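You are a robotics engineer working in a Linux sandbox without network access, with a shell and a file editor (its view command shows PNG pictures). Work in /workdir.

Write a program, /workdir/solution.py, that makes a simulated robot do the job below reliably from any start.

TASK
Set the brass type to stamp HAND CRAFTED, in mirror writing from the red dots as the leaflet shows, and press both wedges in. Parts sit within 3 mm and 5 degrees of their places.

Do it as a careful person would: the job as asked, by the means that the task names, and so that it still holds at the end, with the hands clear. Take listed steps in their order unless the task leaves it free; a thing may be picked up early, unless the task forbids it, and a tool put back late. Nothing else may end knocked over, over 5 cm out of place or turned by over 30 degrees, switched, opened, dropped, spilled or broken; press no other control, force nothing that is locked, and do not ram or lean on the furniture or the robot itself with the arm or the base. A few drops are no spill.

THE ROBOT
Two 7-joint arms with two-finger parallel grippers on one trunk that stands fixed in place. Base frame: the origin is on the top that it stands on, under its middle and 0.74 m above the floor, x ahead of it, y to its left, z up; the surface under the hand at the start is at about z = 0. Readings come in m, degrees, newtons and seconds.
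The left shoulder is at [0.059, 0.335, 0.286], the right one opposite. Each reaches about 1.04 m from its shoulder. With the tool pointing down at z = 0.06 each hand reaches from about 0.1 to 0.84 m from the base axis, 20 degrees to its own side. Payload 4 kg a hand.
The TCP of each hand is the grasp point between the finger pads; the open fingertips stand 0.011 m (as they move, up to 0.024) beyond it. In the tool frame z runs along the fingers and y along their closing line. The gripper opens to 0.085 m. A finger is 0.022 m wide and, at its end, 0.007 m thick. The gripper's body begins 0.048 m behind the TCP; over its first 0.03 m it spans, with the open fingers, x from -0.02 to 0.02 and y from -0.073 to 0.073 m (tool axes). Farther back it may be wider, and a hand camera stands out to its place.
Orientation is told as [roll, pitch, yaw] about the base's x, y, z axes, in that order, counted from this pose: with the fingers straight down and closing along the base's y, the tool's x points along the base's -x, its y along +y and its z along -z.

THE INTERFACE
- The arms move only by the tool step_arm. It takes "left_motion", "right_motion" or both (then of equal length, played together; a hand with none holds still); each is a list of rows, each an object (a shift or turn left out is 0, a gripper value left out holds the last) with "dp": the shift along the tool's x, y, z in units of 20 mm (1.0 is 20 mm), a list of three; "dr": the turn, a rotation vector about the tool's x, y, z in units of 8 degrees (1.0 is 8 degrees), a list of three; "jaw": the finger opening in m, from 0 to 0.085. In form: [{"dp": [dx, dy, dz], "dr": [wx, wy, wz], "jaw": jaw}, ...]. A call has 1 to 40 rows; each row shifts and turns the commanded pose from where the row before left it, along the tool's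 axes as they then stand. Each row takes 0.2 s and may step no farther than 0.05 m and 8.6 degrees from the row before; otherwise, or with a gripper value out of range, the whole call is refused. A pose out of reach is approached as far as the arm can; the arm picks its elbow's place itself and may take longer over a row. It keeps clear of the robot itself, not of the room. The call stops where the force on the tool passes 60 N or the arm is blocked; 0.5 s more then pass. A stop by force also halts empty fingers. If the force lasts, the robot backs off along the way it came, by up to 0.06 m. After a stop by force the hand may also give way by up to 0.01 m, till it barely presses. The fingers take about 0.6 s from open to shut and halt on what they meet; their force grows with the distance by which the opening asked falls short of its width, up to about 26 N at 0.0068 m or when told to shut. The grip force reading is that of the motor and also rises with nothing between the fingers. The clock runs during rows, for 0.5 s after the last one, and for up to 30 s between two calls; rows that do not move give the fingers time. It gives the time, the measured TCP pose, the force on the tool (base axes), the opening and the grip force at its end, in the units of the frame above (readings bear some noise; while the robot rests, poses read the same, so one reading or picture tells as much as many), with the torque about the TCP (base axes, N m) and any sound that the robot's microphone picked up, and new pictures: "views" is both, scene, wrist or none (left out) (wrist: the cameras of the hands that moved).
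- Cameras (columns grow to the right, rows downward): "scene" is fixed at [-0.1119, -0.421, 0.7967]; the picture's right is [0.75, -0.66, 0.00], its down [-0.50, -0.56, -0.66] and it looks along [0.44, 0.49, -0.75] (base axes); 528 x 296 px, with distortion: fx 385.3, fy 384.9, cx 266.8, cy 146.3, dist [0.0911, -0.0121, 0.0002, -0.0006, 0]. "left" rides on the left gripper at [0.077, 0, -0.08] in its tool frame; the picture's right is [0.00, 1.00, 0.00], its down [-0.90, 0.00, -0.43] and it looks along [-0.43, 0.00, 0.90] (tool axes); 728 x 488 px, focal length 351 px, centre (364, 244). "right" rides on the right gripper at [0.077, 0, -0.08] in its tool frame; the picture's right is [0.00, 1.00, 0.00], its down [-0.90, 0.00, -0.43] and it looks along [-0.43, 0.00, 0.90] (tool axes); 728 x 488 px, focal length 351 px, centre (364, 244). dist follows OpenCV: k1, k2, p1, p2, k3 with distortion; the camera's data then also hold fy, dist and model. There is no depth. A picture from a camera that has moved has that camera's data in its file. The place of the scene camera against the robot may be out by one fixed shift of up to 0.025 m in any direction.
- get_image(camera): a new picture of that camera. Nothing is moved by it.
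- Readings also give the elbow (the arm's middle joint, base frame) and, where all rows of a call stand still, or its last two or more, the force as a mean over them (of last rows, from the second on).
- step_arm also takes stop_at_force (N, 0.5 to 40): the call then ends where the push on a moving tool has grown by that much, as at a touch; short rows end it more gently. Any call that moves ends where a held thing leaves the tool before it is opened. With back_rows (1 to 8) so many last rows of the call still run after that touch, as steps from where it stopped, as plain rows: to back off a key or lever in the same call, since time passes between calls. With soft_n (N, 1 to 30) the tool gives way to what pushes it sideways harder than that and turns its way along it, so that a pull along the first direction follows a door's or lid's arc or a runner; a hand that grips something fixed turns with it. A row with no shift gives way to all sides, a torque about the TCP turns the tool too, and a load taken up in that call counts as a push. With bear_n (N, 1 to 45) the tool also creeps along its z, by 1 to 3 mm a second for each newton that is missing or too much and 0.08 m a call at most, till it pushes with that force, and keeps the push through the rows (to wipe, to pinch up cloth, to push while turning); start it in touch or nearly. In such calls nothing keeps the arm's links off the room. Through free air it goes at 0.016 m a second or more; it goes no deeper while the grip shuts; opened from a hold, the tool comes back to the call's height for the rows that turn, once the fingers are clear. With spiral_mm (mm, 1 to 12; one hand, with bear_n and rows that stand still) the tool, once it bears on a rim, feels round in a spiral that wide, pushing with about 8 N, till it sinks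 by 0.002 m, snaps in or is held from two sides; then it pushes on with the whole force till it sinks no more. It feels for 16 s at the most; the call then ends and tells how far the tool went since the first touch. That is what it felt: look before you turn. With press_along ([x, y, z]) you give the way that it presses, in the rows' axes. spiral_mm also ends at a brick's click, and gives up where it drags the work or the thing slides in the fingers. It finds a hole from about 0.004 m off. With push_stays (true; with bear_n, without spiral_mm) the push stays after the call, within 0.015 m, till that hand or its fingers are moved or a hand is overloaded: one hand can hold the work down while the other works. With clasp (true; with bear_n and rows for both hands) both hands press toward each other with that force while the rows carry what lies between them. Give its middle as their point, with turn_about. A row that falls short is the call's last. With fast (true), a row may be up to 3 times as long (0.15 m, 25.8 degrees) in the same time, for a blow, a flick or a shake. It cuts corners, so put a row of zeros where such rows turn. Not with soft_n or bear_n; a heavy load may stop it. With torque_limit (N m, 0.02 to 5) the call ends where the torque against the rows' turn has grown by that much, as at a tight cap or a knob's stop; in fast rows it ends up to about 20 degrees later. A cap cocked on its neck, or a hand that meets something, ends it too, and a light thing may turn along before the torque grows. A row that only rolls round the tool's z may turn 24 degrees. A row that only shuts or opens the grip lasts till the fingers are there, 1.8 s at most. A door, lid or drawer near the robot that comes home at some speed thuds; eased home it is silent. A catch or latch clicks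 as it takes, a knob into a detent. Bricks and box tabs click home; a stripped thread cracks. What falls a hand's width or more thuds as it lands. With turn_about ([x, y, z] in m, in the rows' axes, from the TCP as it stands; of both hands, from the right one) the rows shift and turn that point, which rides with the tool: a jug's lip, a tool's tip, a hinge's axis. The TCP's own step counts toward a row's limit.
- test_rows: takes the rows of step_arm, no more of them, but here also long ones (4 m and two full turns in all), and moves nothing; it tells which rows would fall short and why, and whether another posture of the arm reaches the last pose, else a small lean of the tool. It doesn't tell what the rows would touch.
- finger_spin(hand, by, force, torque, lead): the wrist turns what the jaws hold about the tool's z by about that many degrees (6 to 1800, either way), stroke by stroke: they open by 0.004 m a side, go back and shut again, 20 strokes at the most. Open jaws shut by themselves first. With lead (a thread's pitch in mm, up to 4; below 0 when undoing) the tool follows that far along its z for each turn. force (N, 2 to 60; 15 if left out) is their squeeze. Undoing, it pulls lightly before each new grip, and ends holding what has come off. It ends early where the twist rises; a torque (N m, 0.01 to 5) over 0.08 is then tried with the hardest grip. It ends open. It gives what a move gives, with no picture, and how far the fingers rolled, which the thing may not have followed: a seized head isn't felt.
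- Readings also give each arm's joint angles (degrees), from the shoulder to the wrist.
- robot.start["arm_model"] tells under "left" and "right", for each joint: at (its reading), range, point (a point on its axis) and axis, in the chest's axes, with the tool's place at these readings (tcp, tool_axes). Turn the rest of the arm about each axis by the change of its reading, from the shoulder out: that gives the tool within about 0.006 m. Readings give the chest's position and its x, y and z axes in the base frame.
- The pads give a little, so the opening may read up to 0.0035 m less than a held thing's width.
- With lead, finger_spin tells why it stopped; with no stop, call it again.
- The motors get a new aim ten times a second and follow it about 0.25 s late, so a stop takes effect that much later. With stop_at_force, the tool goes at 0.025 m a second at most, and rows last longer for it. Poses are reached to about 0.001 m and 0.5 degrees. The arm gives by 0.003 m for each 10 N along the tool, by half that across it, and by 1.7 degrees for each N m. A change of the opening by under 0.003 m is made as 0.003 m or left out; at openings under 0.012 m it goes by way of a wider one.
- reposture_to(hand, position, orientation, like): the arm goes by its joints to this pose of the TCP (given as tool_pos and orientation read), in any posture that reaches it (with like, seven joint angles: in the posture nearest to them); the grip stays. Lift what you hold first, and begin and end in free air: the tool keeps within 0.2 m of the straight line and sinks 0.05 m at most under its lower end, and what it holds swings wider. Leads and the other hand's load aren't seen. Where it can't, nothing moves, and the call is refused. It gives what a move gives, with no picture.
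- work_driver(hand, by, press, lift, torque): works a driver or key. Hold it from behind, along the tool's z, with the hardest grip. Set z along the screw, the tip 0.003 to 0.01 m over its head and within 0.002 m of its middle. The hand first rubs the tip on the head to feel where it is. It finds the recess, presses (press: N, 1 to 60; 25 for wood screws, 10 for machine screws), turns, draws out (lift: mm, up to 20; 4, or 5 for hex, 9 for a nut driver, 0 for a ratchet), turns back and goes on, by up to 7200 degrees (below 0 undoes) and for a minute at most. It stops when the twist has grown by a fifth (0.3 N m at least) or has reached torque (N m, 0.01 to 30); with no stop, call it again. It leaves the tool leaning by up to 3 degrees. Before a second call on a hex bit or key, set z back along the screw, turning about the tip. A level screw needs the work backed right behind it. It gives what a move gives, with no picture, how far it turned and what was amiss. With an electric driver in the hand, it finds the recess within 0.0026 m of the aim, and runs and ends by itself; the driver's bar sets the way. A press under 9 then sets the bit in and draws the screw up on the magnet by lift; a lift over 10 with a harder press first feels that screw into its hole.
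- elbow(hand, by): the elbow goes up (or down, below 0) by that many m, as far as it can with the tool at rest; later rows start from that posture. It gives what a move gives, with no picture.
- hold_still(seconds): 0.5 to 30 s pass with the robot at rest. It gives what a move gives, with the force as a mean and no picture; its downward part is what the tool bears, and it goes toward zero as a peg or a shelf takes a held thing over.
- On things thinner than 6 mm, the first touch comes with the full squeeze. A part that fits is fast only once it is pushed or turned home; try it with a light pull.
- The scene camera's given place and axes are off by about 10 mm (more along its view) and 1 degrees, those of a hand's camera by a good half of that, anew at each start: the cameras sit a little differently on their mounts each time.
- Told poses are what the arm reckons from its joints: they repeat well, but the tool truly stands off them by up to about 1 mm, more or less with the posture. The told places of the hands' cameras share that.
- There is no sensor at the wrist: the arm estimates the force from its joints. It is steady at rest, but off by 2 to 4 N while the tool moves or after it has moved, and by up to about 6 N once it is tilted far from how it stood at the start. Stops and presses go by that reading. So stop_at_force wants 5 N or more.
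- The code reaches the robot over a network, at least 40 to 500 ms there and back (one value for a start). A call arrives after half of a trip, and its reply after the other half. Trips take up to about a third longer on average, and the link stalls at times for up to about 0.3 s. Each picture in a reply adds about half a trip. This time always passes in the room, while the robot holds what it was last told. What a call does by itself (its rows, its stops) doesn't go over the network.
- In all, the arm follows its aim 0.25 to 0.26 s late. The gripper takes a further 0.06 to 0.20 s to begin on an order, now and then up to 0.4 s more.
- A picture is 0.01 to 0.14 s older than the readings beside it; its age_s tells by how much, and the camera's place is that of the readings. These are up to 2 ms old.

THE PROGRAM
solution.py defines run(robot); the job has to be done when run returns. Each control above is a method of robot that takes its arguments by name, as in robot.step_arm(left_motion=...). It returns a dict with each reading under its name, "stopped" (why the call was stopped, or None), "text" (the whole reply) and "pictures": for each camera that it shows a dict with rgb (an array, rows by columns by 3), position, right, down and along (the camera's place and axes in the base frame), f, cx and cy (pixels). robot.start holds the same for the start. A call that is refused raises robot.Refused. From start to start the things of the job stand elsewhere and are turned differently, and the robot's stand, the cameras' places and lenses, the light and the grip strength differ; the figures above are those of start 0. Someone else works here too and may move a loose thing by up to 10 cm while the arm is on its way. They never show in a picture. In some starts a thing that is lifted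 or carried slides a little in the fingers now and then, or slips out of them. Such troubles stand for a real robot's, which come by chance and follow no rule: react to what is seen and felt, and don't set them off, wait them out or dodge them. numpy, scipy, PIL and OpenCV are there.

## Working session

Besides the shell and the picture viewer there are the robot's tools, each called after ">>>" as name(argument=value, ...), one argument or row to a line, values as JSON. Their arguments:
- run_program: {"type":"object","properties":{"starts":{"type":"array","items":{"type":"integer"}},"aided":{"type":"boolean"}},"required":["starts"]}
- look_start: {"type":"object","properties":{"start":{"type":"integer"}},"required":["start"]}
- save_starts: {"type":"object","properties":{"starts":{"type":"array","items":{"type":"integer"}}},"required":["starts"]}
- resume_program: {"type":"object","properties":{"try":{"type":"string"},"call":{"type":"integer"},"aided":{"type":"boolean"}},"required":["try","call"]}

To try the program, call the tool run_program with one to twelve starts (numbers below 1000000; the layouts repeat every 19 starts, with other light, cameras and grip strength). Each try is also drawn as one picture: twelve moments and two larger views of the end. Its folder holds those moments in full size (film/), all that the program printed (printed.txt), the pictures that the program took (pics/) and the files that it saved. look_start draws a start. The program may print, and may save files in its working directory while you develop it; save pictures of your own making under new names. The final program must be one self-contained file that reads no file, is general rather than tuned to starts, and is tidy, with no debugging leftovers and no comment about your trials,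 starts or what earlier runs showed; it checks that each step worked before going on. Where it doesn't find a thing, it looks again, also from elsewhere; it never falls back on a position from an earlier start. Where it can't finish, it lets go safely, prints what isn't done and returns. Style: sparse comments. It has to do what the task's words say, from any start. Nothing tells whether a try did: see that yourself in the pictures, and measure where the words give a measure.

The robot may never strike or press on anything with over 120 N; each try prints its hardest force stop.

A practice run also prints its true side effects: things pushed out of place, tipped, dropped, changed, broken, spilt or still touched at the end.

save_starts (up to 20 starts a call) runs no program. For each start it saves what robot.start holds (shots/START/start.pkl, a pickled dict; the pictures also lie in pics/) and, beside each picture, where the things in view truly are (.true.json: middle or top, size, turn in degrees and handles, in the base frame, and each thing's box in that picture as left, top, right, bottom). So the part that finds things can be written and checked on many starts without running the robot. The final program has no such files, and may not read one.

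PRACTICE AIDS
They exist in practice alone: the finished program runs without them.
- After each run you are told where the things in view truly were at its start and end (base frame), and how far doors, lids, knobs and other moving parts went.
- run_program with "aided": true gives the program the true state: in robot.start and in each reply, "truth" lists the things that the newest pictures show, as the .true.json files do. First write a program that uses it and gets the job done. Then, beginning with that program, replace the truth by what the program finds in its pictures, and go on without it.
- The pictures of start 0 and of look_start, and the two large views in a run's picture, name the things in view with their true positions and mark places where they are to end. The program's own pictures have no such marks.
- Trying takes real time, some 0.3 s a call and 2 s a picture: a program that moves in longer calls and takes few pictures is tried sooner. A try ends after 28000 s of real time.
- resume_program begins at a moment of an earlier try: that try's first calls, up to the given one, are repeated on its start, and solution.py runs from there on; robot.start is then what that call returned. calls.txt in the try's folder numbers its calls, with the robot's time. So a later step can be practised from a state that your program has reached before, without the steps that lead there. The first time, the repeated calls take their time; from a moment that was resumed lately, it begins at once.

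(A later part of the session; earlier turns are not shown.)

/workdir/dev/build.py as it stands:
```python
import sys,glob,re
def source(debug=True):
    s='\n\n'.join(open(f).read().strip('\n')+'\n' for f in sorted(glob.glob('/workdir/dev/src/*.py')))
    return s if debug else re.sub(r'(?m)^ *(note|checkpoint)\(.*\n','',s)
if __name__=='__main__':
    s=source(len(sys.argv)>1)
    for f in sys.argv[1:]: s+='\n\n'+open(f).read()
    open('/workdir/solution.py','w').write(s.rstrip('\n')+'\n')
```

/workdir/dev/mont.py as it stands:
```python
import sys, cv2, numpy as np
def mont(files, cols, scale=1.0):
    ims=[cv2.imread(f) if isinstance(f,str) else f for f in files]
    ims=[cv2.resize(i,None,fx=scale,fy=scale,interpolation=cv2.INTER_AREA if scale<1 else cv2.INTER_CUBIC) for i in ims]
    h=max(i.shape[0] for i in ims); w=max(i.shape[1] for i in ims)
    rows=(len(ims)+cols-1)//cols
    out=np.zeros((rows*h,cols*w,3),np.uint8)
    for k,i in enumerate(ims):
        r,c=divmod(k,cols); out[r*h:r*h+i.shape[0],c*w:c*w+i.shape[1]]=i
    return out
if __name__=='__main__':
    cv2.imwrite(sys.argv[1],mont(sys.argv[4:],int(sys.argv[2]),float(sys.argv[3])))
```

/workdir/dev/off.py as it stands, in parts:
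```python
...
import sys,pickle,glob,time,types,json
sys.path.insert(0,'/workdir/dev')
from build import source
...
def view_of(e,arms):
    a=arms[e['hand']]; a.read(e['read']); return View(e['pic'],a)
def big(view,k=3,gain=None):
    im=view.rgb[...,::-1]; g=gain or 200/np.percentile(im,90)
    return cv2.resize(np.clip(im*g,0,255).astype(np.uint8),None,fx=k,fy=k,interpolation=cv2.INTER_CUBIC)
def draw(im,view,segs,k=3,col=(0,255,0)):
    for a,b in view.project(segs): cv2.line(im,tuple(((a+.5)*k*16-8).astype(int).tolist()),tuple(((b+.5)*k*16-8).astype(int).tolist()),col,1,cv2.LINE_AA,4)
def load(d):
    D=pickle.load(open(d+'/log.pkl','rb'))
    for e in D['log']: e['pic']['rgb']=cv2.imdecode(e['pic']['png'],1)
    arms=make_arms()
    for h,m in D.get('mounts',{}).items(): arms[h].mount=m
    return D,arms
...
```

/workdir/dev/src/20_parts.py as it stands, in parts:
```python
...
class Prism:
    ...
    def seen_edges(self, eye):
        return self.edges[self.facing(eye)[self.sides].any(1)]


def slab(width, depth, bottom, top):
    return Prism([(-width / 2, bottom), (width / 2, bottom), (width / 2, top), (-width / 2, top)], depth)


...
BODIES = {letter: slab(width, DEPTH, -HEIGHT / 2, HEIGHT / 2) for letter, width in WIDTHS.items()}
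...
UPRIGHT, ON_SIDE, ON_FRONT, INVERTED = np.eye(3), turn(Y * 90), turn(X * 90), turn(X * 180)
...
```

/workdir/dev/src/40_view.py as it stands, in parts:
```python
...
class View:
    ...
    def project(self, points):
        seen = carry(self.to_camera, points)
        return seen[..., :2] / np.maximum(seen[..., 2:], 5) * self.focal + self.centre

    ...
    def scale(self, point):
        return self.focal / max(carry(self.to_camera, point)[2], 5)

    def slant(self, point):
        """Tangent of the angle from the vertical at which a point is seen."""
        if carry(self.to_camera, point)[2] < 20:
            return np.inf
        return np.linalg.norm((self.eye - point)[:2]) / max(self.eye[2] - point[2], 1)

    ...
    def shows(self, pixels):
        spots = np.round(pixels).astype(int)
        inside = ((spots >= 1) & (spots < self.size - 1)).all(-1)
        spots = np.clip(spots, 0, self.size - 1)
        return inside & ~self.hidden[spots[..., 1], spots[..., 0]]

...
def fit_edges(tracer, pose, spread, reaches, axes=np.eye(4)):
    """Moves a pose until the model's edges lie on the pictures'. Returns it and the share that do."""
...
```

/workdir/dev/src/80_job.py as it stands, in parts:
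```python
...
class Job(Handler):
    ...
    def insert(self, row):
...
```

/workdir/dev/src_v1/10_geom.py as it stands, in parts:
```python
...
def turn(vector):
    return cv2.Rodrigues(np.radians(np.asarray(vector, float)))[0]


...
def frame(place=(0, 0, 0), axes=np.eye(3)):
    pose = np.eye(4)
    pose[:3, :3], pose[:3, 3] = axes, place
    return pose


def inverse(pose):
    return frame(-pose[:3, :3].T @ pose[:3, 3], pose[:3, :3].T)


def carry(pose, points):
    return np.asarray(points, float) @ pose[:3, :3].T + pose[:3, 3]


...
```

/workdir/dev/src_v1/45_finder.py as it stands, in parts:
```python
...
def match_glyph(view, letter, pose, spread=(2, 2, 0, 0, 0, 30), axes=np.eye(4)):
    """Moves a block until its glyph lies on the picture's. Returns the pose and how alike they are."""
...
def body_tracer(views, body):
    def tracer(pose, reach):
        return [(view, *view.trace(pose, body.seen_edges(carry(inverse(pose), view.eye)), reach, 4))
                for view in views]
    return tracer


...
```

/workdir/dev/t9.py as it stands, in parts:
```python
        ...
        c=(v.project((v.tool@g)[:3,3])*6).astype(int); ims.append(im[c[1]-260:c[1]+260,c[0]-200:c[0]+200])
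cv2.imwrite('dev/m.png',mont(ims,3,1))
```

>>> run_program(
  starts=[1,2,3],
  aided=true,
)

```text
start 1: the program crashed; ended at 390 s after 196 calls; force stops 0; side effects: none; picture: runs/015_start1/film.png
truly, at the start (base frame, m): diamond type block middle [0.2, 0.195, 0.023], turned -144.0 degrees; letter a type block middle [0.167, 0.034, 0.011], turned 153.0 degrees; letter n type block middle [0.223, -0.225, 0.023], turned -166.0 degrees; letter d type block middle [0.165, -0.067, 0.008], turned 83.0 degrees; diamond type block middle [0.252, 0.284, 0.023], turned -128.0 degrees; letter c type block middle [0.24, 0.212, 0.023], turned 99.0 degrees; letter r type block middle [0.229, -0.037, 0.023], turned 176.0 degrees; letter a type block middle [0.297, 0.106, 0.023], turned 15.0 degrees; letter t type block middle [0.194, -0.178, 0.023], turned 2.0 degrees; letter e type block middle [0.173, 0.143, 0.011], turned -26.0 degrees; letter d type block middle [0.239, 0.031, 0.023], turned -17.0 degrees; locking wedge middle [0.328, -0.109, 0.018], turned 126.0 degrees; locking wedge middle [0.202, 0.108, 0.018], turned -85.0 degrees; type leaflet middle [0.621, 0.007, 0.133], turned -89.0 degrees; letter p type block middle [0.29, -0.156, 0.023], turned -90.0 degrees; type holder middle [0.33, 0.015, 0.022], turned -90.0 degrees
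truly, at the end (base frame, m): diamond type block middle [0.352, -0.028, 0.034], turned 90.0 degrees; letter h type block middle [0.352, -0.012, 0.034], turned -90.0 degrees; letter a type block middle [0.167, 0.034, 0.011], turned 153.0 degrees; letter n type block middle [0.352, 0.015, 0.034], turned -90.0 degrees; letter d type block middle [0.165, -0.067, 0.008], turned 83.0 degrees; diamond type block middle [0.352, 0.044, 0.034], turned 90.0 degrees; letter c type block middle [0.24, 0.212, 0.023], turned 99.0 degrees; letter r type block middle [0.229, -0.037, 0.023], turned 176.0 degrees; letter a type block middle [0.352, 0.002, 0.034], turned -90.0 degrees; letter t type block middle [0.194, -0.178, 0.023], turned 2.0 degrees; letter e type block middle [0.173, 0.143, 0.011], turned -26.0 degrees; letter d type block middle [0.352, 0.028, 0.034], turned -90.0 degrees; locking wedge middle [0.352, 0.062, 0.035], turned 90.0 degrees; locking wedge middle [0.202, 0.108, 0.018], turned -84.0 degrees; type holder middle [0.33, 0.015, 0.022], turned -90.0 degrees; type board middle [0.33, 0.015, 0.006], turned -90.0 degrees
Traceback (most recent call last):
  File "solution.py", line 1550, in run
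    undone=job.work(); job.finish(); print('\n'.join(undone) or 'Both rows are set and wedged.')
  File "solution.py", line 1474, in work
    self.advance()
    ~~~~~~~~~~~~^^
  File "solution.py", line 1448, in advance
    return self.press(row)
           ~~~~~~~~~~^^^^^
  File "solution.py", line 1425, in press
    heights += [arm.pose[2, 3]] * (push > 3)
               ~~~~~~~~~~~~~~~~~^~~~~~~~~~~~
TypeError: can't multiply sequence by non-int of type 'numpy.bool'

start 2: the program crashed; ended at 1164 s after 509 calls; force stops 0; side effects: none; picture: runs/015_start2/film.png
truly, at the start (base frame, m): diamond type block middle [0.447, 0.239, 0.023], turned -13.0 degrees; letter h type block middle [0.425, -0.185, 0.023], turned -148.0 degrees; letter a type block middle [0.413, 0.007, 0.023], turned -38.0 degrees; letter n type block middle [0.217, -0.077, 0.008], turned -86.0 degrees; letter d type block middle [0.304, 0.086, 0.023], turned 18.0 degrees; diamond type block middle [0.39, 0.267, 0.023], turned 27.0 degrees; letter c type block middle [0.373, 0.229, 0.023], turned 46.0 degrees; letter r type block middle [0.45, -0.218, 0.023], turned 90.0 degrees; letter a type block middle [0.383, 0.056, 0.023], turned -117.0 degrees; letter f type block middle [0.213, -0.263, 0.011], turned -63.0 degrees; letter t type block middle [0.445, -0.331, 0.023], turned 97.0 degrees; letter e type block middle [0.293, -0.084, 0.023], turned -120.0 degrees; letter d type block middle [0.302, -0.203, 0.023], turned 126.0 degrees; locking wedge middle [0.39, -0.236, 0.018], turned -38.0 degrees; locking wedge middle [0.295, -0.255, 0.018], turned -103.0 degrees; letter b type block middle [0.34, 0.182, 0.023], turned -90.0 degrees
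truly, at the end (base frame, m): diamond type block middle [0.402, -0.128, 0.034], turned -90.0 degrees; letter h type block middle [0.402, -0.112, 0.034], turned -90.0 degrees; letter a type block middle [0.402, -0.098, 0.034], turned -90.0 degrees; letter n type block middle [0.402, -0.085, 0.034], turned 90.0 degrees; letter d type block middle [0.304, 0.086, 0.023], turned 18.0 degrees; diamond type block middle [0.402, -0.056, 0.034], turned 90.0 degrees; letter c type block middle [0.373, 0.229, 0.023], turned 46.0 degrees; letter r type block middle [0.45, -0.218, 0.023], turned 90.0 degrees; letter a type block middle [0.383, 0.056, 0.023], turned -117.0 degrees; letter f type block middle [0.213, -0.263, 0.011], turned -63.0 degrees; letter t type block middle [0.445, -0.331, 0.023], turned 97.0 degrees; letter e type block middle [0.293, -0.084, 0.023], turned -120.0 degrees; letter d type block middle [0.402, -0.072, 0.034], turned -90.0 degrees; locking wedge middle [0.402, -0.039, 0.035], turned -91.0 degrees; locking wedge middle [0.295, -0.255, 0.018], turned -102.0 degrees; type holder middle [0.38, -0.085, 0.022], turned -90.0 degrees
Traceback (most recent call last):
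  File "solution.py", line 1550, in run
    undone=job.work(); job.finish(); print('\n'.join(undone) or 'Both rows are set and wedged.')
  File "solution.py", line 1474, in work
    self.advance()
    ~~~~~~~~~~~~^^
  File "solution.py", line 1448, in advance
    return self.press(row)
           ~~~~~~~~~~^^^^^
  File "solution.py", line 1425, in press
    heights += [arm.pose[2, 3]] * (push > 3)
               ~~~~~~~~~~~~~~~~~^~~~~~~~~~~~
TypeError: can't multiply sequence by non-int of type 'numpy.bool'

start 3: the program crashed; ended at 454 s after 264 calls; force stops 0; side effects: none; picture: runs/015_start3/film.png
truly, at the start (base frame, m): diamond type block middle [0.342, 0.36, 0.023], turned -56.0 degrees; letter h type block middle [0.273, -0.227, 0.023], turned -138.0 degrees; letter a type block middle [0.193, 0.07, 0.023], turned 47.0 degrees; letter n type block middle [0.293, -0.025, 0.023], turned 62.0 degrees; letter d type block middle [0.155, 0.031, 0.023], turned 73.0 degrees; diamond type block middle [0.252, 0.391, 0.023], turned -137.0 degrees; letter c type block middle [0.289, 0.374, 0.023], turned 73.0 degrees; letter r type block middle [0.129, -0.047, 0.011], turned 102.0 degrees; letter a type block middle [0.354, 0.181, 0.023], turned 104.0 degrees; letter f type block middle [0.359, 0.058, 0.023], turned -127.0 degrees; letter t type block middle [0.117, 0.083, 0.006], turned -167.0 degrees; letter e type block middle [0.346, -0.089, 0.023], turned 127.0 degrees; letter d type block middle [0.189, 0.202, 0.023], turned -109.0 degrees; locking wedge middle [0.192, 0.019, 0.018], turned -177.0 degrees; locking wedge middle [0.279, 0.239, 0.018], turned 53.0 degrees; type leaflet middle [0.559, 0.026, 0.133], turned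 -93.0 degrees
truly, at the end (base frame, m): diamond type block middle [0.302, 0.022, 0.034], turned -90.0 degrees; letter h type block middle [0.302, 0.038, 0.034], turned -90.0 degrees; letter a type block middle [0.302, 0.051, 0.034], turned -90.0 degrees; letter n type block middle [0.302, 0.065, 0.034], turned 90.0 degrees; letter d type block middle [0.155, 0.009, 0.019], turned 12.0 degrees; diamond type block middle [0.302, 0.095, 0.034], turned 90.0 degrees; letter c type block middle [0.289, 0.374, 0.023], turned 73.0 degrees; letter r type block middle [0.129, -0.047, 0.011], turned 102.0 degrees; letter a type block middle [0.354, 0.181, 0.023], turned 104.0 degrees; letter f type block middle [0.359, 0.058, 0.023], turned -127.0 degrees; letter t type block middle [0.117, 0.083, 0.006], turned -167.0 degrees; letter e type block middle [0.346, -0.089, 0.023], turned 127.0 degrees; letter d type block middle [0.302, 0.078, 0.034], turned -90.0 degrees; locking wedge middle [0.302, 0.111, 0.035], turned -90.0 degrees; locking wedge middle [0.279, 0.239, 0.018], turned 52.0 degrees; type holder middle [0.28, 0.065, 0.022], turned -90.0 degrees
Traceback (most recent call last):
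  File "solution.py", line 1550, in run
    undone=job.work(); job.finish(); print('\n'.join(undone) or 'Both rows are set and wedged.')
  File "solution.py", line 1474, in work
    self.advance()
    ~~~~~~~~~~~~^^
  File "solution.py", line 1448, in advance
    return self.press(row)
           ~~~~~~~~~~^^^^^
  File "solution.py", line 1425, in press
    heights += [arm.pose[2, 3]] * (push > 3)
               ~~~~~~~~~~~~~~~~~^~~~~~~~~~~~
TypeError: can't multiply sequence by non-int of type 'numpy.bool'
```

```bash
cd /workdir; for d in $(ls -d runs/* | tail -3); do echo $d; grep -E "TROUBLE|STOP|HEARD|REFUSED|MOVED" $d/dbg.txt | cut -c1-170 | head -20; tail -1 $d/dbg.txt; done
```

```text
runs/015_start1
196 press 70.3 -0.6 False
runs/015_start2
104 TROUBLE there is no clear way for the right arm
112 TROUBLE there is no clear way for the right arm
123 TROUBLE there is no clear way for the right arm
329 STOP stopped (left hand): the held thing left the tool; the commanded pose is now the measured one
329 TROUBLE stopped (left hand): the held thing left the tool; the commanded pose is now the measured one
348 STOP stopped (left hand): the held thing left the tool; the commanded pose is now the measured one
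348 TROUBLE stopped (left hand): the held thing left the tool; the commanded pose is now the measured one
384 STOP stopped (left hand): the held thing left the tool; the commanded pose is now the measured one
384 TROUBLE stopped (left hand): the held thing left the tool; the commanded pose is now the measured one
509 press 70.6 0.6 False
runs/015_start3
1 STOP stopped (left hand): the arm was blocked (forearm on something outside); the commanded pose is now the measured one
1 TROUBLE stopped (left hand): the arm was blocked (forearm on something outside); the commanded pose is now the measured one
2 STOP stopped (left hand): the arm was blocked (forearm on something outside); the commanded pose is now the measured one
2 TROUBLE stopped (left hand): the arm was blocked (forearm on something outside); the commanded pose is now the measured one
128 STOP stopped in row 3 (right hand): the held thing left the tool; the commanded pose is now the measured one
128 TROUBLE the letter D slipped
218 TROUBLE the wedge did not enter the slot
237 TROUBLE the wedge did not enter the slot
264 press 70.6 -0.2 False
```

```bash
cd /workdir; cut -c1-130 runs/015_start2/dbg.txt | grep -vE " holder | parts " | awk '$1>85' | head -120
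```

```text
87 grip A [ 0.2 -0.4 -0. ] 0.94
89 down 0.2 [-2.3  0.4  5.4]
91 slid 0.4 [-0.5  5.  -1.1]
95 set A 0.98 [-0.5 -0.4  0. ] 0.4
95 ---- t 191.4 [3, 0] 0 cpu 9
98 study brass [216.8 -76.3   8. ] [-1.  -0.1  0. ] lead 0.20 fit 0.66
102 study brass [216.7 -76.6   8. ] [-1.  -0.1  0. ] lead 0.10 fit 0.66
104 study brass [216.8 -76.4   8. ] [-1.  -0.1  0. ] lead 0.13 fit 0.67
104 inspected N ('brass', array([216.8, -76.4,   8. ]), array([-1. , -0.1,  0. ]), 0.8)
104 TROUBLE there is no clear way for the right arm
104 ---- t 224.5 [3, 0] 0 cpu 14
106 study brass [216.9 -76.1   8. ] [-1.  -0.1  0. ] lead 0.20 fit 0.72
110 study brass [216.6 -76.5   8. ] [-1.  -0.1  0. ] lead 0.10 fit 0.61
112 study brass [216.9 -76.4   8. ] [-1.  -0.1  0. ] lead 0.13 fit 0.59
112 inspected N ('brass', array([216.9, -76.4,   8. ]), array([-1. , -0.1,  0. ]), 0.79)
112 TROUBLE there is no clear way for the right arm
112 ---- t 256.3 [3, 0] 0 cpu 20
114 study brass [216.8 -76.4   8. ] [-1.  -0.1  0. ] lead 0.20 fit 0.72
120 study brass [217.8 -76.8   8. ] [-1.  -0.1  0. ] lead 0.04 fit 0.39
123 study brass [217.  -76.4   8. ] [-1.  -0.1  0. ] lead 0.13 fit 0.63
123 inspected N ('brass', array([217. , -76.4,   8. ]), array([-1. , -0.1,  0. ]), 0.76)
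123 TROUBLE there is no clear way for the right arm
123 ---- t 288.8 [3, 0] 0 cpu 25
125 study brass [217.1 -76.5   8. ] [-1.  -0.1  0. ] lead 0.01 fit 0.54
130 study brass [217.3 -76.8   8. ] [-1.  -0.1  0. ] lead 0.03 fit 0.42
133 study brass [217.2 -76.5   8. ] [1.  0.1 0. ] lead 0.01 fit 0.39
133 inspected N ('brass', array([217.2, -76.5,   8. ]), array([1. , 0.1, 0. ]), 0.76)
147 ---- t 356.7 [3, 0] 0 cpu 30
153 study brass [338.8  55.   23. ] [-0.  0. -1.] lead 0.14 fit 0.81
155 study brass [339.5  55.2  23. ] [ 0. -0. -1.] lead 0.26 fit 0.66
155 inspected N ('brass', array([339.5,  55.2,  23. ]), array([ 0., -0., -1.]), 0.75)
169 ---- t 402.8 [3, 0] 0 cpu 35
175 study brass [439.7 115.2  20. ] [1.  0.3 0. ] lead 0.15 fit 0.72
178 study brass [439.  115.3  20. ] [1.  0.3 0. ] lead 0.28 fit 0.59
178 inspected N ('brass', array([439. , 115.3,  20. ]), array([1. , 0.3, 0. ]), 0.93)
189 ---- t 446.2 [3, 0] 0 cpu 40
192 study brass [458.9 155.3  20. ] [-1.  -0.3  0. ] lead 0.27 fit 0.77
194 study brass [458.6 155.1  20. ] [1.  0.3 0. ] lead 0.05 fit 0.64
196 study brass [459.1 155.4  20. ] [1.  0.3 0. ] lead 0.06 fit 0.56
196 inspected N ('brass', array([459.1, 155.4,  20. ]), array([1. , 0.3, 0. ]), 0.61)
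207 ---- t 498.6 [3, 0] 0 cpu 46
210 study brass [399.2 157.2  18.8] [-1.   0.1  0. ] lead 0.19 fit 0.66
213 study brass [397.5 155.3  20. ] [ 1.  -0.1  0. ] lead 0.00 fit 0.50
216 study brass [398.8 153.2  18.2] [-1.   0.1  0. ] lead 0.05 fit 0.53
216 inspected N ('brass', array([398.8, 153.2,  18.2]), array([-1. ,  0.1,  0. ]), 0.81)
231 ---- t 563.1 [3, 0] 0 cpu 51
237 study brass [437.6 212.6  20. ] [0.2 1.  0. ] lead 0.04 fit 0.85
239 study brass [437.7 213.5  23. ] [-0. -0. -1.] lead 0.20 fit 0.60
239 inspected N ('brass', array([437.7, 213.5,  23. ]), array([-0., -0., -1.]), 0.65)
253 ---- t 617.8 [3, 0] 0 cpu 56
259 study brass [420.2  96.6  23. ] [ 0.  0. -1.] lead 0.05 fit 0.71
261 study brass [418.5  94.9  20. ] [ 0.2 -1.   0. ] lead 0.07 fit 0.64
263 study brass [418.2  96.2  20. ] [ 0.2 -1.   0. ] lead 0.17 fit 0.67
263 inspected N ('brass', array([418.2,  96.2,  20. ]), array([ 0.2, -1. ,  0. ]), 0.84)
279 ---- t 679.8 [3, 0] 0 cpu 61
285 inspected N ('N', array([479. ,  15.8,  23. ]), array([0., 0., 1.]), 0.98)
292 grip N [0.5 0.3 0. ] 0.85
294 down 0.3 [-1.8  0.7  3.8]
296 slid -0.3 [-0.9  2.8  0.2]
300 set N 0.97 [-0.2 -0.4  0. ] 0.8
300 ---- t 716.0 [4, 0] 0 cpu 62
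304 inspected D ('D', array([ 302.8, -202.7,   23. ]), array([0., 0., 1.]), 0.99)
311 grip D [ 2.5 -0.5  0. ] 0.9
313 down 2.6 [-1.9 -1.9  9.3]
315 slid -0.2 [-0.5  3.6 -1.1]
319 set D 0.97 [-0.6 -0.4  0. ] 0.5
319 ---- t 758.2 [5, 0] 0 cpu 63
323 inspected * ('*', array([390.3, 267. ,  23. ]), array([0., 0., 1.]), 0.98)
329 STOP stopped (left hand): the held thing left the tool; the commanded pose is now the measured one
329 TROUBLE stopped (left hand): the held thing left the tool; the commanded pose is now the measured one
329 ---- t 777.8 [5, 0] 0 cpu 64
335 study brass [432.3 182.3  20. ] [-1.   0.2  0. ] lead 0.01 fit 0.58
337 study brass [433.2 181.6  20. ] [0.2 1.  0. ] lead 0.00 fit 0.54
339 study brass [433.6 183.1  20. ] [0.3 1.  0. ] lead 0.04 fit 0.61
339 inspected * ('brass', array([433.6, 183.1,  20. ]), array([0.3, 1. , 0. ]), 0.64)
348 STOP stopped (left hand): the held thing left the tool; the commanded pose is now the measured one
348 TROUBLE stopped (left hand): the held thing left the tool; the commanded pose is now the measured one
348 ---- t 828.8 [5, 0] 0 cpu 71
354 study brass [394.8 185.   20. ] [1.  0.2 0. ] lead 0.23 fit 0.87
356 study brass [396.5 185.2  20. ] [1.  0.2 0. ] lead 0.25 fit 0.66
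356 inspected * ('brass', array([396.5, 185.2,  20. ]), array([1. , 0.2, 0. ]), 0.56)
372 ---- t 890.2 [5, 0] 0 cpu 77
378 inspected * ('*', array([479.6,  -5.1,  23. ]), array([0., 0., 1.]), 0.99)
384 STOP stopped (left hand): the held thing left the tool; the commanded pose is now the measured one
384 TROUBLE stopped (left hand): the held thing left the tool; the commanded pose is now the measured one
384 ---- t 914.0 [5, 0] 0 cpu 77
390 study brass [444.6 -75.9  20. ] [ 0.1 -1.   0. ] lead 0.35 fit 0.87
394 study brass [445.  -77.3  20. ] [ 0.2 -1.   0. ] lead 0.12 fit 0.59
394 inspected * ('brass', array([445. , -77.3,  20. ]), array([ 0.2, -1. ,  0. ]), 0.79)
405 ---- t 956.1 [5, 0] 0 cpu 82
408 study brass [478.4 -84.2  20. ] [-1.  -0.1  0. ] lead 0.00 fit 0.68
410 study brass [478.1 -84.1  20. ] [1.  0.1 0. ] lead 0.00 fit 0.55
413 study brass [481.3 -83.6  20. ] [1.  0.2 0. ] lead 0.05 fit 0.49
413 inspected * ('brass', array([481.3, -83.6,  20. ]), array([1. , 0.2, 0. ]), 0.59)
424 ---- t 999.6 [5, 0] 0 cpu 89
427 study brass [479.4 -83.   21.7] [-1.  -0.1  0. ] lead 0.06 fit 0.60
430 study brass [476.9 -84.1  20. ] [-1.  -0.2  0. ] lead 0.03 fit 0.45
432 study brass [477.9 -83.   20. ] [ 0.2 -1.   0. ] lead 0.00 fit 0.52
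432 inspected * ('brass', array([477.9, -83. ,  20. ]), array([ 0.2, -1. ,  0. ]), 0.69)
447 ---- t 1048.4 [5, 0] 0 cpu 95
454 inspected * ('*', array([ 480.5, -144.7,   23. ]), array([0., 0., 1.]), 0.99)
461 grip * [ 0.1 -0.6  0. ] 0.83
463 down -0.2 [-0.9 -0.4  5. ]
465 slid -0.6 [-0.3  3.2  0.1]
469 set * 0.99 [0.5 0.4 0. ] 0.1
469 ---- t 1088.1 [6, 0] 0 cpu 96
472 study wedge [ 390.  -236.1   18. ] [-0.8  0.6  0. ] lead 0.13 fit 0.66
472 inspected wedge ('wedge', array([ 390. , -236.1,   18. ]), array([-0.8,  0.6,  0. ]), 0.66)
486 ---- t 1126.9 [6, 0] 0 cpu 99
492 study wedge [ 400.  -204.7   22.5] [0. 0. 1.] lead 0.18 fit 0.85
492 inspected wedge ('wedge', array([ 400. , -204.7,   22.5]), array([0., 0., 1.]), 0.85)
499 grip wedge [ 0.4 -0.   0. ] 0.55
501 down 1.5 [0.1 0.1 1.6]
505 set wedge 0.78 [ 0.3 -0.1  0.6] 0.0
505 ---- t 1157.6 [7, 0] 0 cpu 99
509 press 70.6 0.6 False
```

```bash
cd /workdir; head -4 runs/015_start3/trace.txt | cut -c1-150; cut -c1-130 runs/015_start3/dbg.txt | grep -vE " holder | parts " | awk '$1>115'; python3 -c "
import pickle; d=pickle.load(open('shots/3/start.pkl','rb')); print(d['left_tool_pos'],d['left_joint angles'],d['left_elbow'],d['right_tool_pos'],d['right_joint angles'],d['right_elbow'])"
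```

```text
1 2.8 repo l [419.8 593.4 295.1] [ -1   1 -21] q [ -42   21   -8   83    3   77 -126] o 85.0 F [0 1 0]  stopped (left hand): the arm was blocked (fore
2 6.0 repo l [415.3 562.2 268.9] [ -2   1 -37] q [ -37   20   -6   90    3   73 -112] o 85.0 F [0 0 1]  stopped (left hand): the arm was blocked (fore
3 12.4 repo l [379.7 330.1 210.3] [   0    0 -180] q [  0   9   0 116   0  55   0] o 85.0 F [-1  2  0]   
4 14.5 repo r [376.6 -42.3 245.8] [ -2   2 -34] q [ 42  21   1  92  -2  70 106] o 85.0 F [ 1  3 -1]   
116 slid 0.1 [ 1.4  5.9 -2.1]
120 set N 0.98 [0.1 0.2 0. ] 0.1
120 ---- t 221.5 [4, 0] 0 cpu 10
123 inspected D ('D', array([155.1,  30.6,  23. ]), array([0., 0., 1.]), 0.97)
128 STOP stopped in row 3 (right hand): the held thing left the tool; the commanded pose is now the measured one
128 TROUBLE the letter D slipped
128 ---- t 239.9 [4, 0] 0 cpu 11
134 inspected D ('D', array([189.2, 201.8,  23. ]), array([0., 0., 1.]), 0.97)
141 grip D [0.5 0.  0. ] 0.9
143 down -0.1 [-0.4 -1.1  3.2]
145 slid -0.1 [ 0.7  4.4 -1.1]
149 set D 0.97 [-0.6 -0.1  0. ] 0.8
149 ---- t 269.4 [5, 0] 0 cpu 13
153 inspected * ('*', array([252.4, 390.4,  23. ]), array([0., 0., 1.]), 0.98)
164 ---- t 300.9 [5, 0] 0 cpu 17
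170 inspected * ('*', array([240.8, 183.4,  23. ]), array([0., 0., 1.]), 0.99)
177 grip * [1.4 0.2 0. ] 0.96
179 down 2.4 [-0.9  1.2  1.6]
181 slid 0.8 [ 0.2  5.5 -1.2]
185 set * 0.99 [-0.8 -0.5  0. ] 0.2
185 ---- t 331.1 [6, 0] 0 cpu 18
188 study wedge [191.6  18.3  18. ] [1. 0. 0.] lead 0.17 fit 0.71
188 inspected wedge ('wedge', array([191.6,  18.3,  18. ]), array([1., 0., 0.]), 0.71)
203 ---- t 368.8 [6, 0] 0 cpu 22
209 study wedge [221.2 224.1  22.5] [0. 0. 1.] lead 0.22 fit 0.82
209 inspected wedge ('wedge', array([221.2, 224.1,  22.5]), array([0., 0., 1.]), 0.8)
216 grip wedge [-0.4 -0.  -0. ] 0.6
218 down 9.3 [-0.7  1.2  0.1]
218 TROUBLE the wedge did not enter the slot
218 ---- t 393.9 [6, 0] 0 cpu 23
228 study wedge [380.2 123.9  22.5] [0. 0. 1.] lead 0.22 fit 0.84
228 inspected wedge ('wedge', array([380.2, 123.9,  22.5]), array([0., 0., 1.]), 0.84)
235 grip wedge [ 0.1 -0.   0. ] 0.52
237 down 8.9 [0.1 1.9 0.7]
237 TROUBLE the wedge did not enter the slot
237 ---- t 419.7 [6, 0] 0 cpu 24
247 study wedge [380.4 123.1  22.5] [0. 0. 1.] lead 0.19 fit 0.79
247 inspected wedge ('wedge', array([380.4, 123.1,  22.5]), array([0., 0., 1.]), 0.79)
254 grip wedge [-0.4 -0.   0. ] 0.54
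256 down 1.0 [-1.5  0.1  6.8]
260 set wedge 0.66 [-0.6  0.   0.9] 0.0
260 ---- t 448.9 [7, 0] 0 cpu 26
264 press 70.6 -0.2 False
[0.4203, 0.6236, 0.3129] [-46.1, 22.2, -10.3, 78.0, 3.9, 80.2, -144.0] [0.165, 0.4472, 0.6761] [0.375, 0.0291, 0.2543] [48.9, 25.5, 0.4, 83.4, -0.1, 71.2, 131.5] [0.183, -0.1971, 0.6658]
```

```bash
cd /workdir; cat > dev/t10.py <<'E'
import sys; sys.path.insert(0,'/workdir/dev')
from off import *
D,arms=load('runs/015_start2')
ims=[]
for e in D['log']:
    if e['n'] in (98,102,104,125,130,133,175,178,192,194,196,210,213,216,237,239,259,261,263,335,337,339,408,410):
        v=view_of(e,arms)
        T=[t for t in e['truth'] if t['tilt']>20 and 'type block' in t['name']]
        t=min(T,key=lambda t:np.linalg.norm(np.array(t['centre'])*1000-v.eye))
        c=v.project(np.array(t['centre'])*1000).astype(int)
        im=big(v,2); im=cv2.copyMakeBorder(im,200,200,200,200,0)[c[1]*2+100:c[1]*2+300,c[0]*2+100:c[0]*2+300].copy()
        cv2.putText(im,'%d%s t%d y%d'%(e['n'],e['hand'][0],t['tilt'],t['yaw']),(2,12),0,.45,(255,0,0),1); ims.append(im)
cv2.imwrite('dev/m.png',mont(ims,6,1))
E
python3 dev/t10.py; grep -E "\| " runs/015_start2/trace.txt | awk '$1>300 && $1<385' | sed -E 's/ q \[[^]]*\]//' | cut -c1-150
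```

```text
308 738.3 step r [ 306.2 -207.5   49.5] [  0   0 127] o 16.1 F [0 0 1] | letter d [-6.  1. 27.] t1  
309 739.6 step r [ 306.1 -207.    99.5] [  0   0 127] o 16.1 F [ 0 -1 -2] | letter d [-6.  0. 27.] t1  
310 747.2 repo r [401.8 -61.1  99.2] [  0   0 -90] o 16.1 F [ 0 -1 -1] | letter d [-6. -1. 29.] t2  
311 748.0 step r [401.9 -61.1  99.4] [  0   0 -90] o 16.1 F [ 0 -1 -1] | letter d [-6.  0. 28.] t2  
312 749.2 step r [402.3 -60.8  90.4] [  0   0 -90] o 16.1 F [-1  0  0] | letter d [-6. -0. 28.] t2  
313 751.4 step r [402.2 -60.6  62.8] [  0   0 -90] o 16.1 F [-2 -2  9] | letter d [-6. -0. 29.] t1  
314 752.5 step r [402.1 -60.7  62.8] [  0   0 -90] o 16.1 F [ 0 -1  1] | letter d [-6. -0. 29.] t1  
315 753.6 step r [402.  -66.2  63. ] [  0   0 -90] o 16.1 F [ 0  4 -1] | letter d [-6. -0. 29.] t2  
316 754.7 step r [402.  -66.   62.9] [  0   0 -90] o 16.1 F [ 0  2 -1] | letter d [-6. -0. 29.] t2  
327 773.7 step l [387.1 265.6  49.4] [   0    0 -154] o 16.1 F [ 0 -1  0] | diamond  [ 3.  0. 26.] t0  
328 775.0 step l [387.5 265.7  99.3] [   0    0 -154] o 16.1 F [-1  1 -2] | diamond  [ 3. -0. 26.] t0  
346 824.5 step l [437.9 200.9  36.8] [ 0 55 76] o 19.2 F [-1  2 -2] | diamond  [-3.  0. 25.] t90  
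347 825.8 step l [438.1 200.2  87.5] [ 0 55 76] o 19.2 F [-2  2 -3] | diamond  [-3.  0. 26.] t90  
360 869.6 step l [411.3 187.7  40.7] [   0  -28 -170] o 19.2 F [-1  1  0] | diamond  [-3.  0. 25.] t90  
361 870.9 step l [411.7 187.6  90.9] [   0  -28 -170] o 19.2 F [ 0  0 -2] | diamond  [-3.  0. 25.] t90  
362 873.2 repo l [424.7 153.1  90.4] [ -1  -9 167] o 19.2 F [-1  1 -2] | diamond  [-3.  0. 25.] t71  
363 875.4 repo l [438.5 118.9  89.8] [ -5   9 141] o 19.2 F [ 0  1 -2] | diamond  [-4.  1. 26.] t53  
364 877.9 repo l [452.7  84.4  89.2] [ -7  28 118] o 19.2 F [ 0  0 -2] | diamond  [-4.  0. 25.] t35  
365 880.3 repo l [465.3  49.3  88.8] [ -2  46 106] o 19.2 F [-1  2 -2] | diamond  [-3. -0. 26.] t16  
366 882.5 repo l [477.3  16.6  88.5] [ 0 62 95] o 19.2 F [-1  2 -4] | diamond  [-4. -0. 26.] t0  
367 883.8 step l [477.7  15.8  58.7] [ 0 62 95] o 19.2 F [-2  0 -3] | diamond  [-3.  0. 25.] t0  
368 885.6 step l [477.5  15.7  37.8] [ 0 62 95] o 19.2 F [-3  2  0] | diamond  [-3.  0. 25.] t0  
369 886.7 step l [477.6  15.7  37.8] [ 0 62 94] o 19.2 F [-3  3  3] | diamond  [-3.  0. 25.] t0  
370 887.8 step l [477.6  15.7  37.8] [ 0 62 94] o 19.2 F [-2  2 -2] | diamond  [-4.  0. 25.] t0  
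382 908.7 step l [478.   -4.8  49. ] [   0    0 -176] o 16.1 F [ 0  0 -1] | diamond  [ 1.  0. 26.] t0  
383 910.0 step l [477.9  -5.1  99.6] [   0    0 -176] o 16.1 F [-2  0 -1] | diamond  [ 1.  0. 26.] t0  
```

View /workdir/dev/m.png

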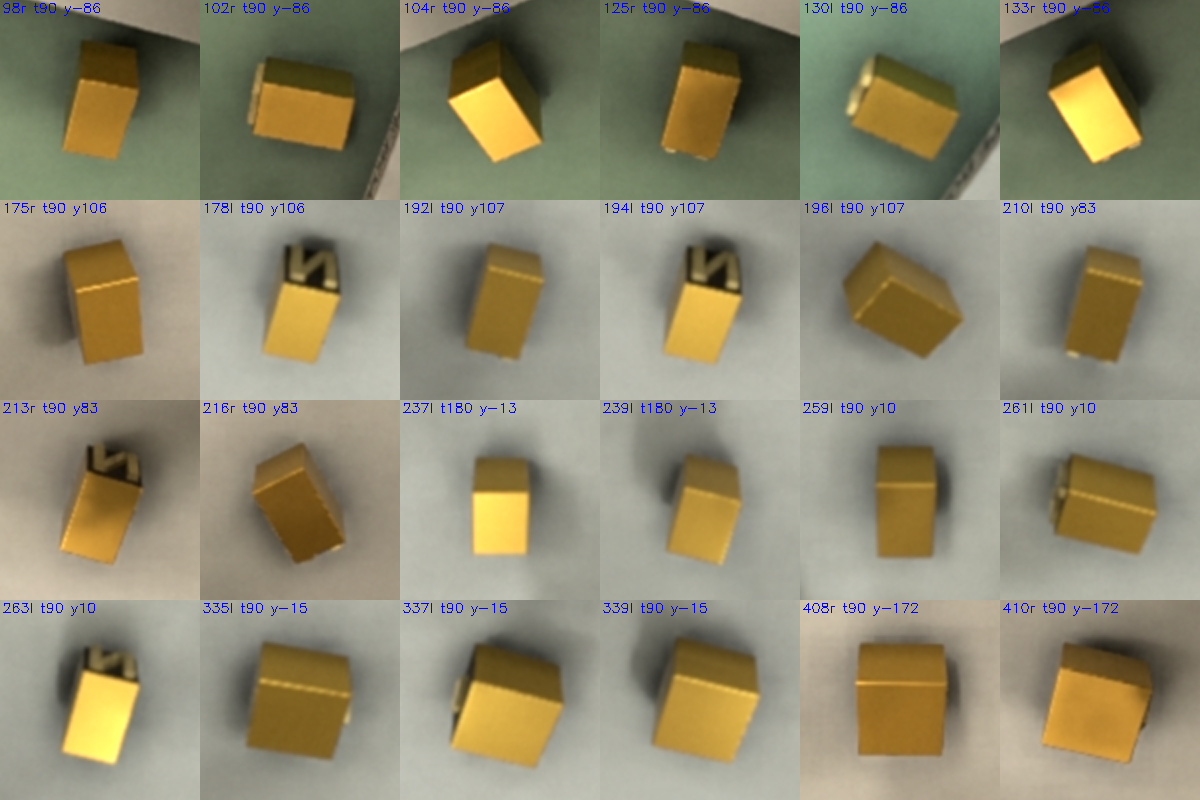

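```bash
cd /workdir; cat > dev/t11.py <<'E'
import sys; sys.path.insert(0,'/workdir/dev')
from off import *
D,arms=load('runs/015_start2')
ims=[]
for e in D['log']:
    if e['n'] in (102,130,175,178,192,194,196,210,213,216,259,261,263,337,339,408,410):
        v=view_of(e,arms)
        T=[t for t in e['truth'] if t['tilt']>20 and 'type block' in t['name']]
        t=min(T,key=lambda t:np.linalg.norm(np.array(t['centre'])*1000-v.eye))
        c=np.array(t['centre'])*1000; w=19.3 if 'diam' in t['name'] else 12.9
        res=[]
        for L in np.arange(19,23.1,.5):
          for W in (w-1,w-.5,w):
            b=slab(W,16,-L/2,L/2); pose=frame(c,turn(Z*t['yaw'])@ON_FRONT)
            p,f=fit_edges(body_tracer([v],b),pose,(2,2,0,0,0,5),(4,2)); res.append((round(f,2),L,W,(p[:3,3]-c).round(1),b,p))
        r=max(res,key=lambda r:r[0]); print(e['n'],t['name'][:9],r[:4])
        b=BODIES['*' if w>19 else 'N']; im=big(v,5); draw(im,v,carry(frame(c,r[5][:3,:3]),b.seen_edges(carry(inverse(r[5]),v.eye))),5)
        q=v.project(c).astype(int)*5; ims.append(im[q[1]-150:q[1]+150,q[0]-150:q[0]+150])
cv2.imwrite('dev/m.png',mont(ims[:12],4,1))
E
python3 dev/t11.py
```

```text
102 letter n  (0.87, 22.0, 12.9, array([-0.4,  0.2,  0. ]))
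130 letter n  (0.72, 21.0, 12.9, array([ 0.6, -0.2,  0. ]))
175 letter n  (0.82, 20.5, 12.4, array([0., 0., 0.]))
178 letter n  (0.85, 20.5, 12.9, array([-0.9,  0.1,  0. ]))
192 letter n  (0.75, 20.5, 12.4, array([-0.7,  0.1,  0. ]))
194 letter n  (0.85, 20.5, 12.9, array([-0.9, -0.3,  0. ]))
196 letter n  (0.86, 19.5, 12.4, array([-0.7,  0.3,  0. ]))
210 letter n  (0.69, 19.5, 12.4, array([0.3, 0.1, 0. ]))
213 letter n  (0.82, 20.5, 12.4, array([-0.8,  0.5,  0. ]))
216 letter n  (0.83, 20.0, 12.4, array([-0.2, -0.4,  0. ]))
259 letter n  (0.83, 20.5, 12.9, array([0.6, 0.5, 0. ]))
261 letter n  (0.74, 20.0, 12.4, array([0.2, 0.6, 0. ]))
263 letter n  (0.75, 20.5, 12.4, array([0.1, 0.8, 0. ]))
337 diamond t (0.87, 20.5, 18.8, array([-0.8, -0.7,  0. ]))
339 diamond t (0.79, 20.0, 19.3, array([-0.6, -0.5,  0. ]))
408 diamond t (0.94, 20.0, 19.3, array([-0.2,  0.8,  0. ]))
410 diamond t (0.81, 20.5, 19.3, array([-0.8,  1.2,  0. ]))
```

View /workdir/dev/m.png

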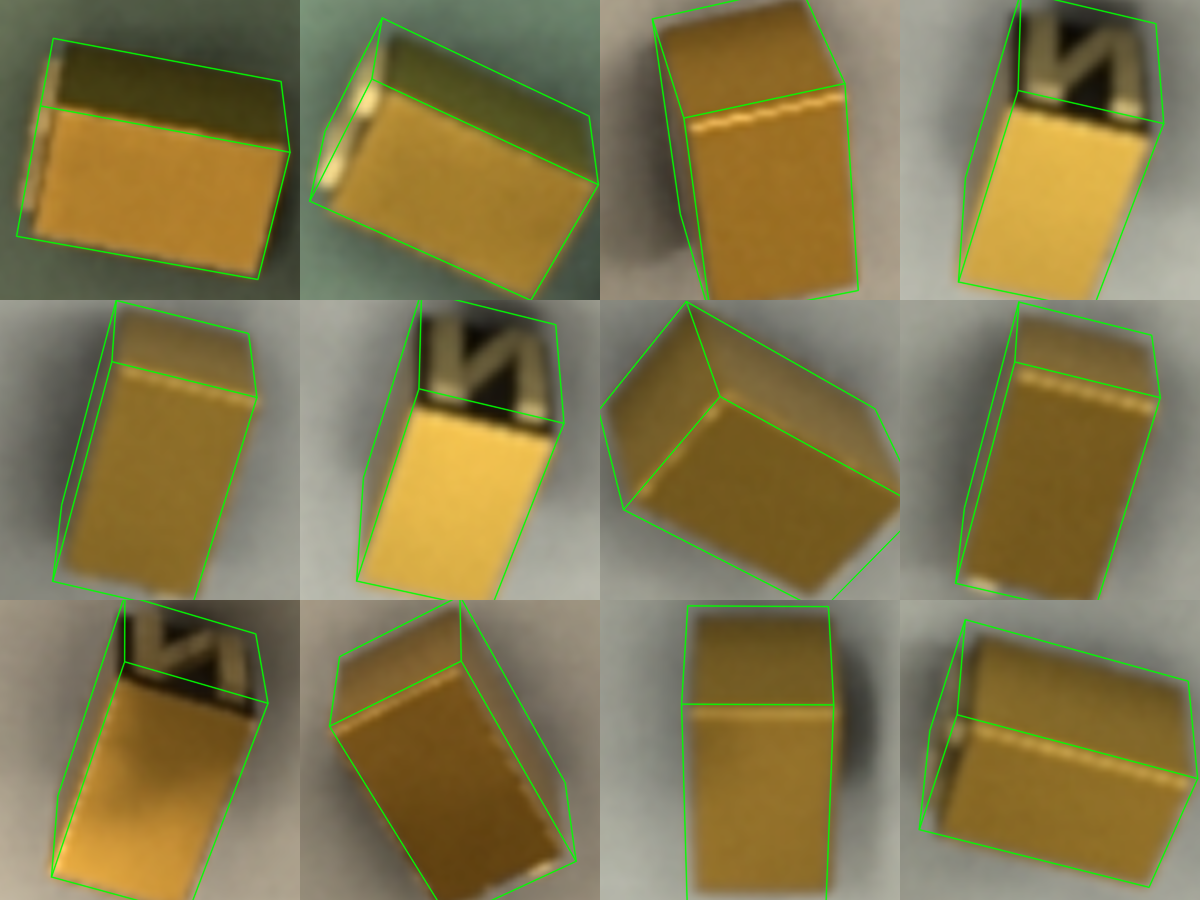

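```bash
cd /workdir; cat > dev/t12.py <<'E'
import sys; sys.path.insert(0,'/workdir/dev')
import off
from off import *
data=[]
for run in ('015_start1','015_start3','010_start0'):
    D,arms=load('runs/'+run)
    for e in D['log'][9:60]:
        v=view_of(e,arms)
        for t in e['truth']:
            if 'type block' in t['name'] and t['tilt']<2 and t['centre'][2]<.025:
                L='*' if 'diam' in t['name'] else t['name'][7].upper(); c=np.array(t['centre'])*1000
                if v.slant(c)<1.1 and v.scale(c)>1.4 and v.shows(v.project(c)): data.append((v,L,frame(c,turn(Z*t['yaw']))))
print(len(data))
for gz,rel in ((12,1),(11.5,1),(11,1),(11,1.5),(11.5,1.5),(11,2)):
    off.GLYPH_Z,off.RELIEF=gz,rel; R=[]
    for v,L,p in data:
        q,f=match_glyph(v,L,p)
        if f>.85:
            d=(p[:3,3]-v.eye); R.append((v.slant(p[:3,3]),(q-p)[:2,3]@d[:2]/np.linalg.norm(d[:2]),f))
    R=np.array(R); print(gz,rel,len(R),'slope',(R[:,0]@R[:,1]/(R[:,0]@R[:,0])).round(2),np.polyfit(R[:,0],R[:,1],1),'fit',R[:,2].mean().round(4),np.percentile(R[:,2],5).round(3))
E
python3 dev/t12.py
```

```text
218
12 1 201 slope -0.28 [-0.13 -0.11] fit 0.9726 0.947
11.5 1 202 slope 0.26 [ 0.41 -0.12] fit 0.9728 0.946
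11 1 202 slope 0.8 [ 0.95 -0.12] fit 0.9727 0.943
11 1.5 202 slope 0.81 [ 0.96 -0.12] fit 0.977 0.953
11.5 1.5 202 slope 0.28 [ 0.42 -0.11] fit 0.9773 0.955
11 2 202 slope 0.8 [ 0.94 -0.1 ] fit 0.9784 0.957
```

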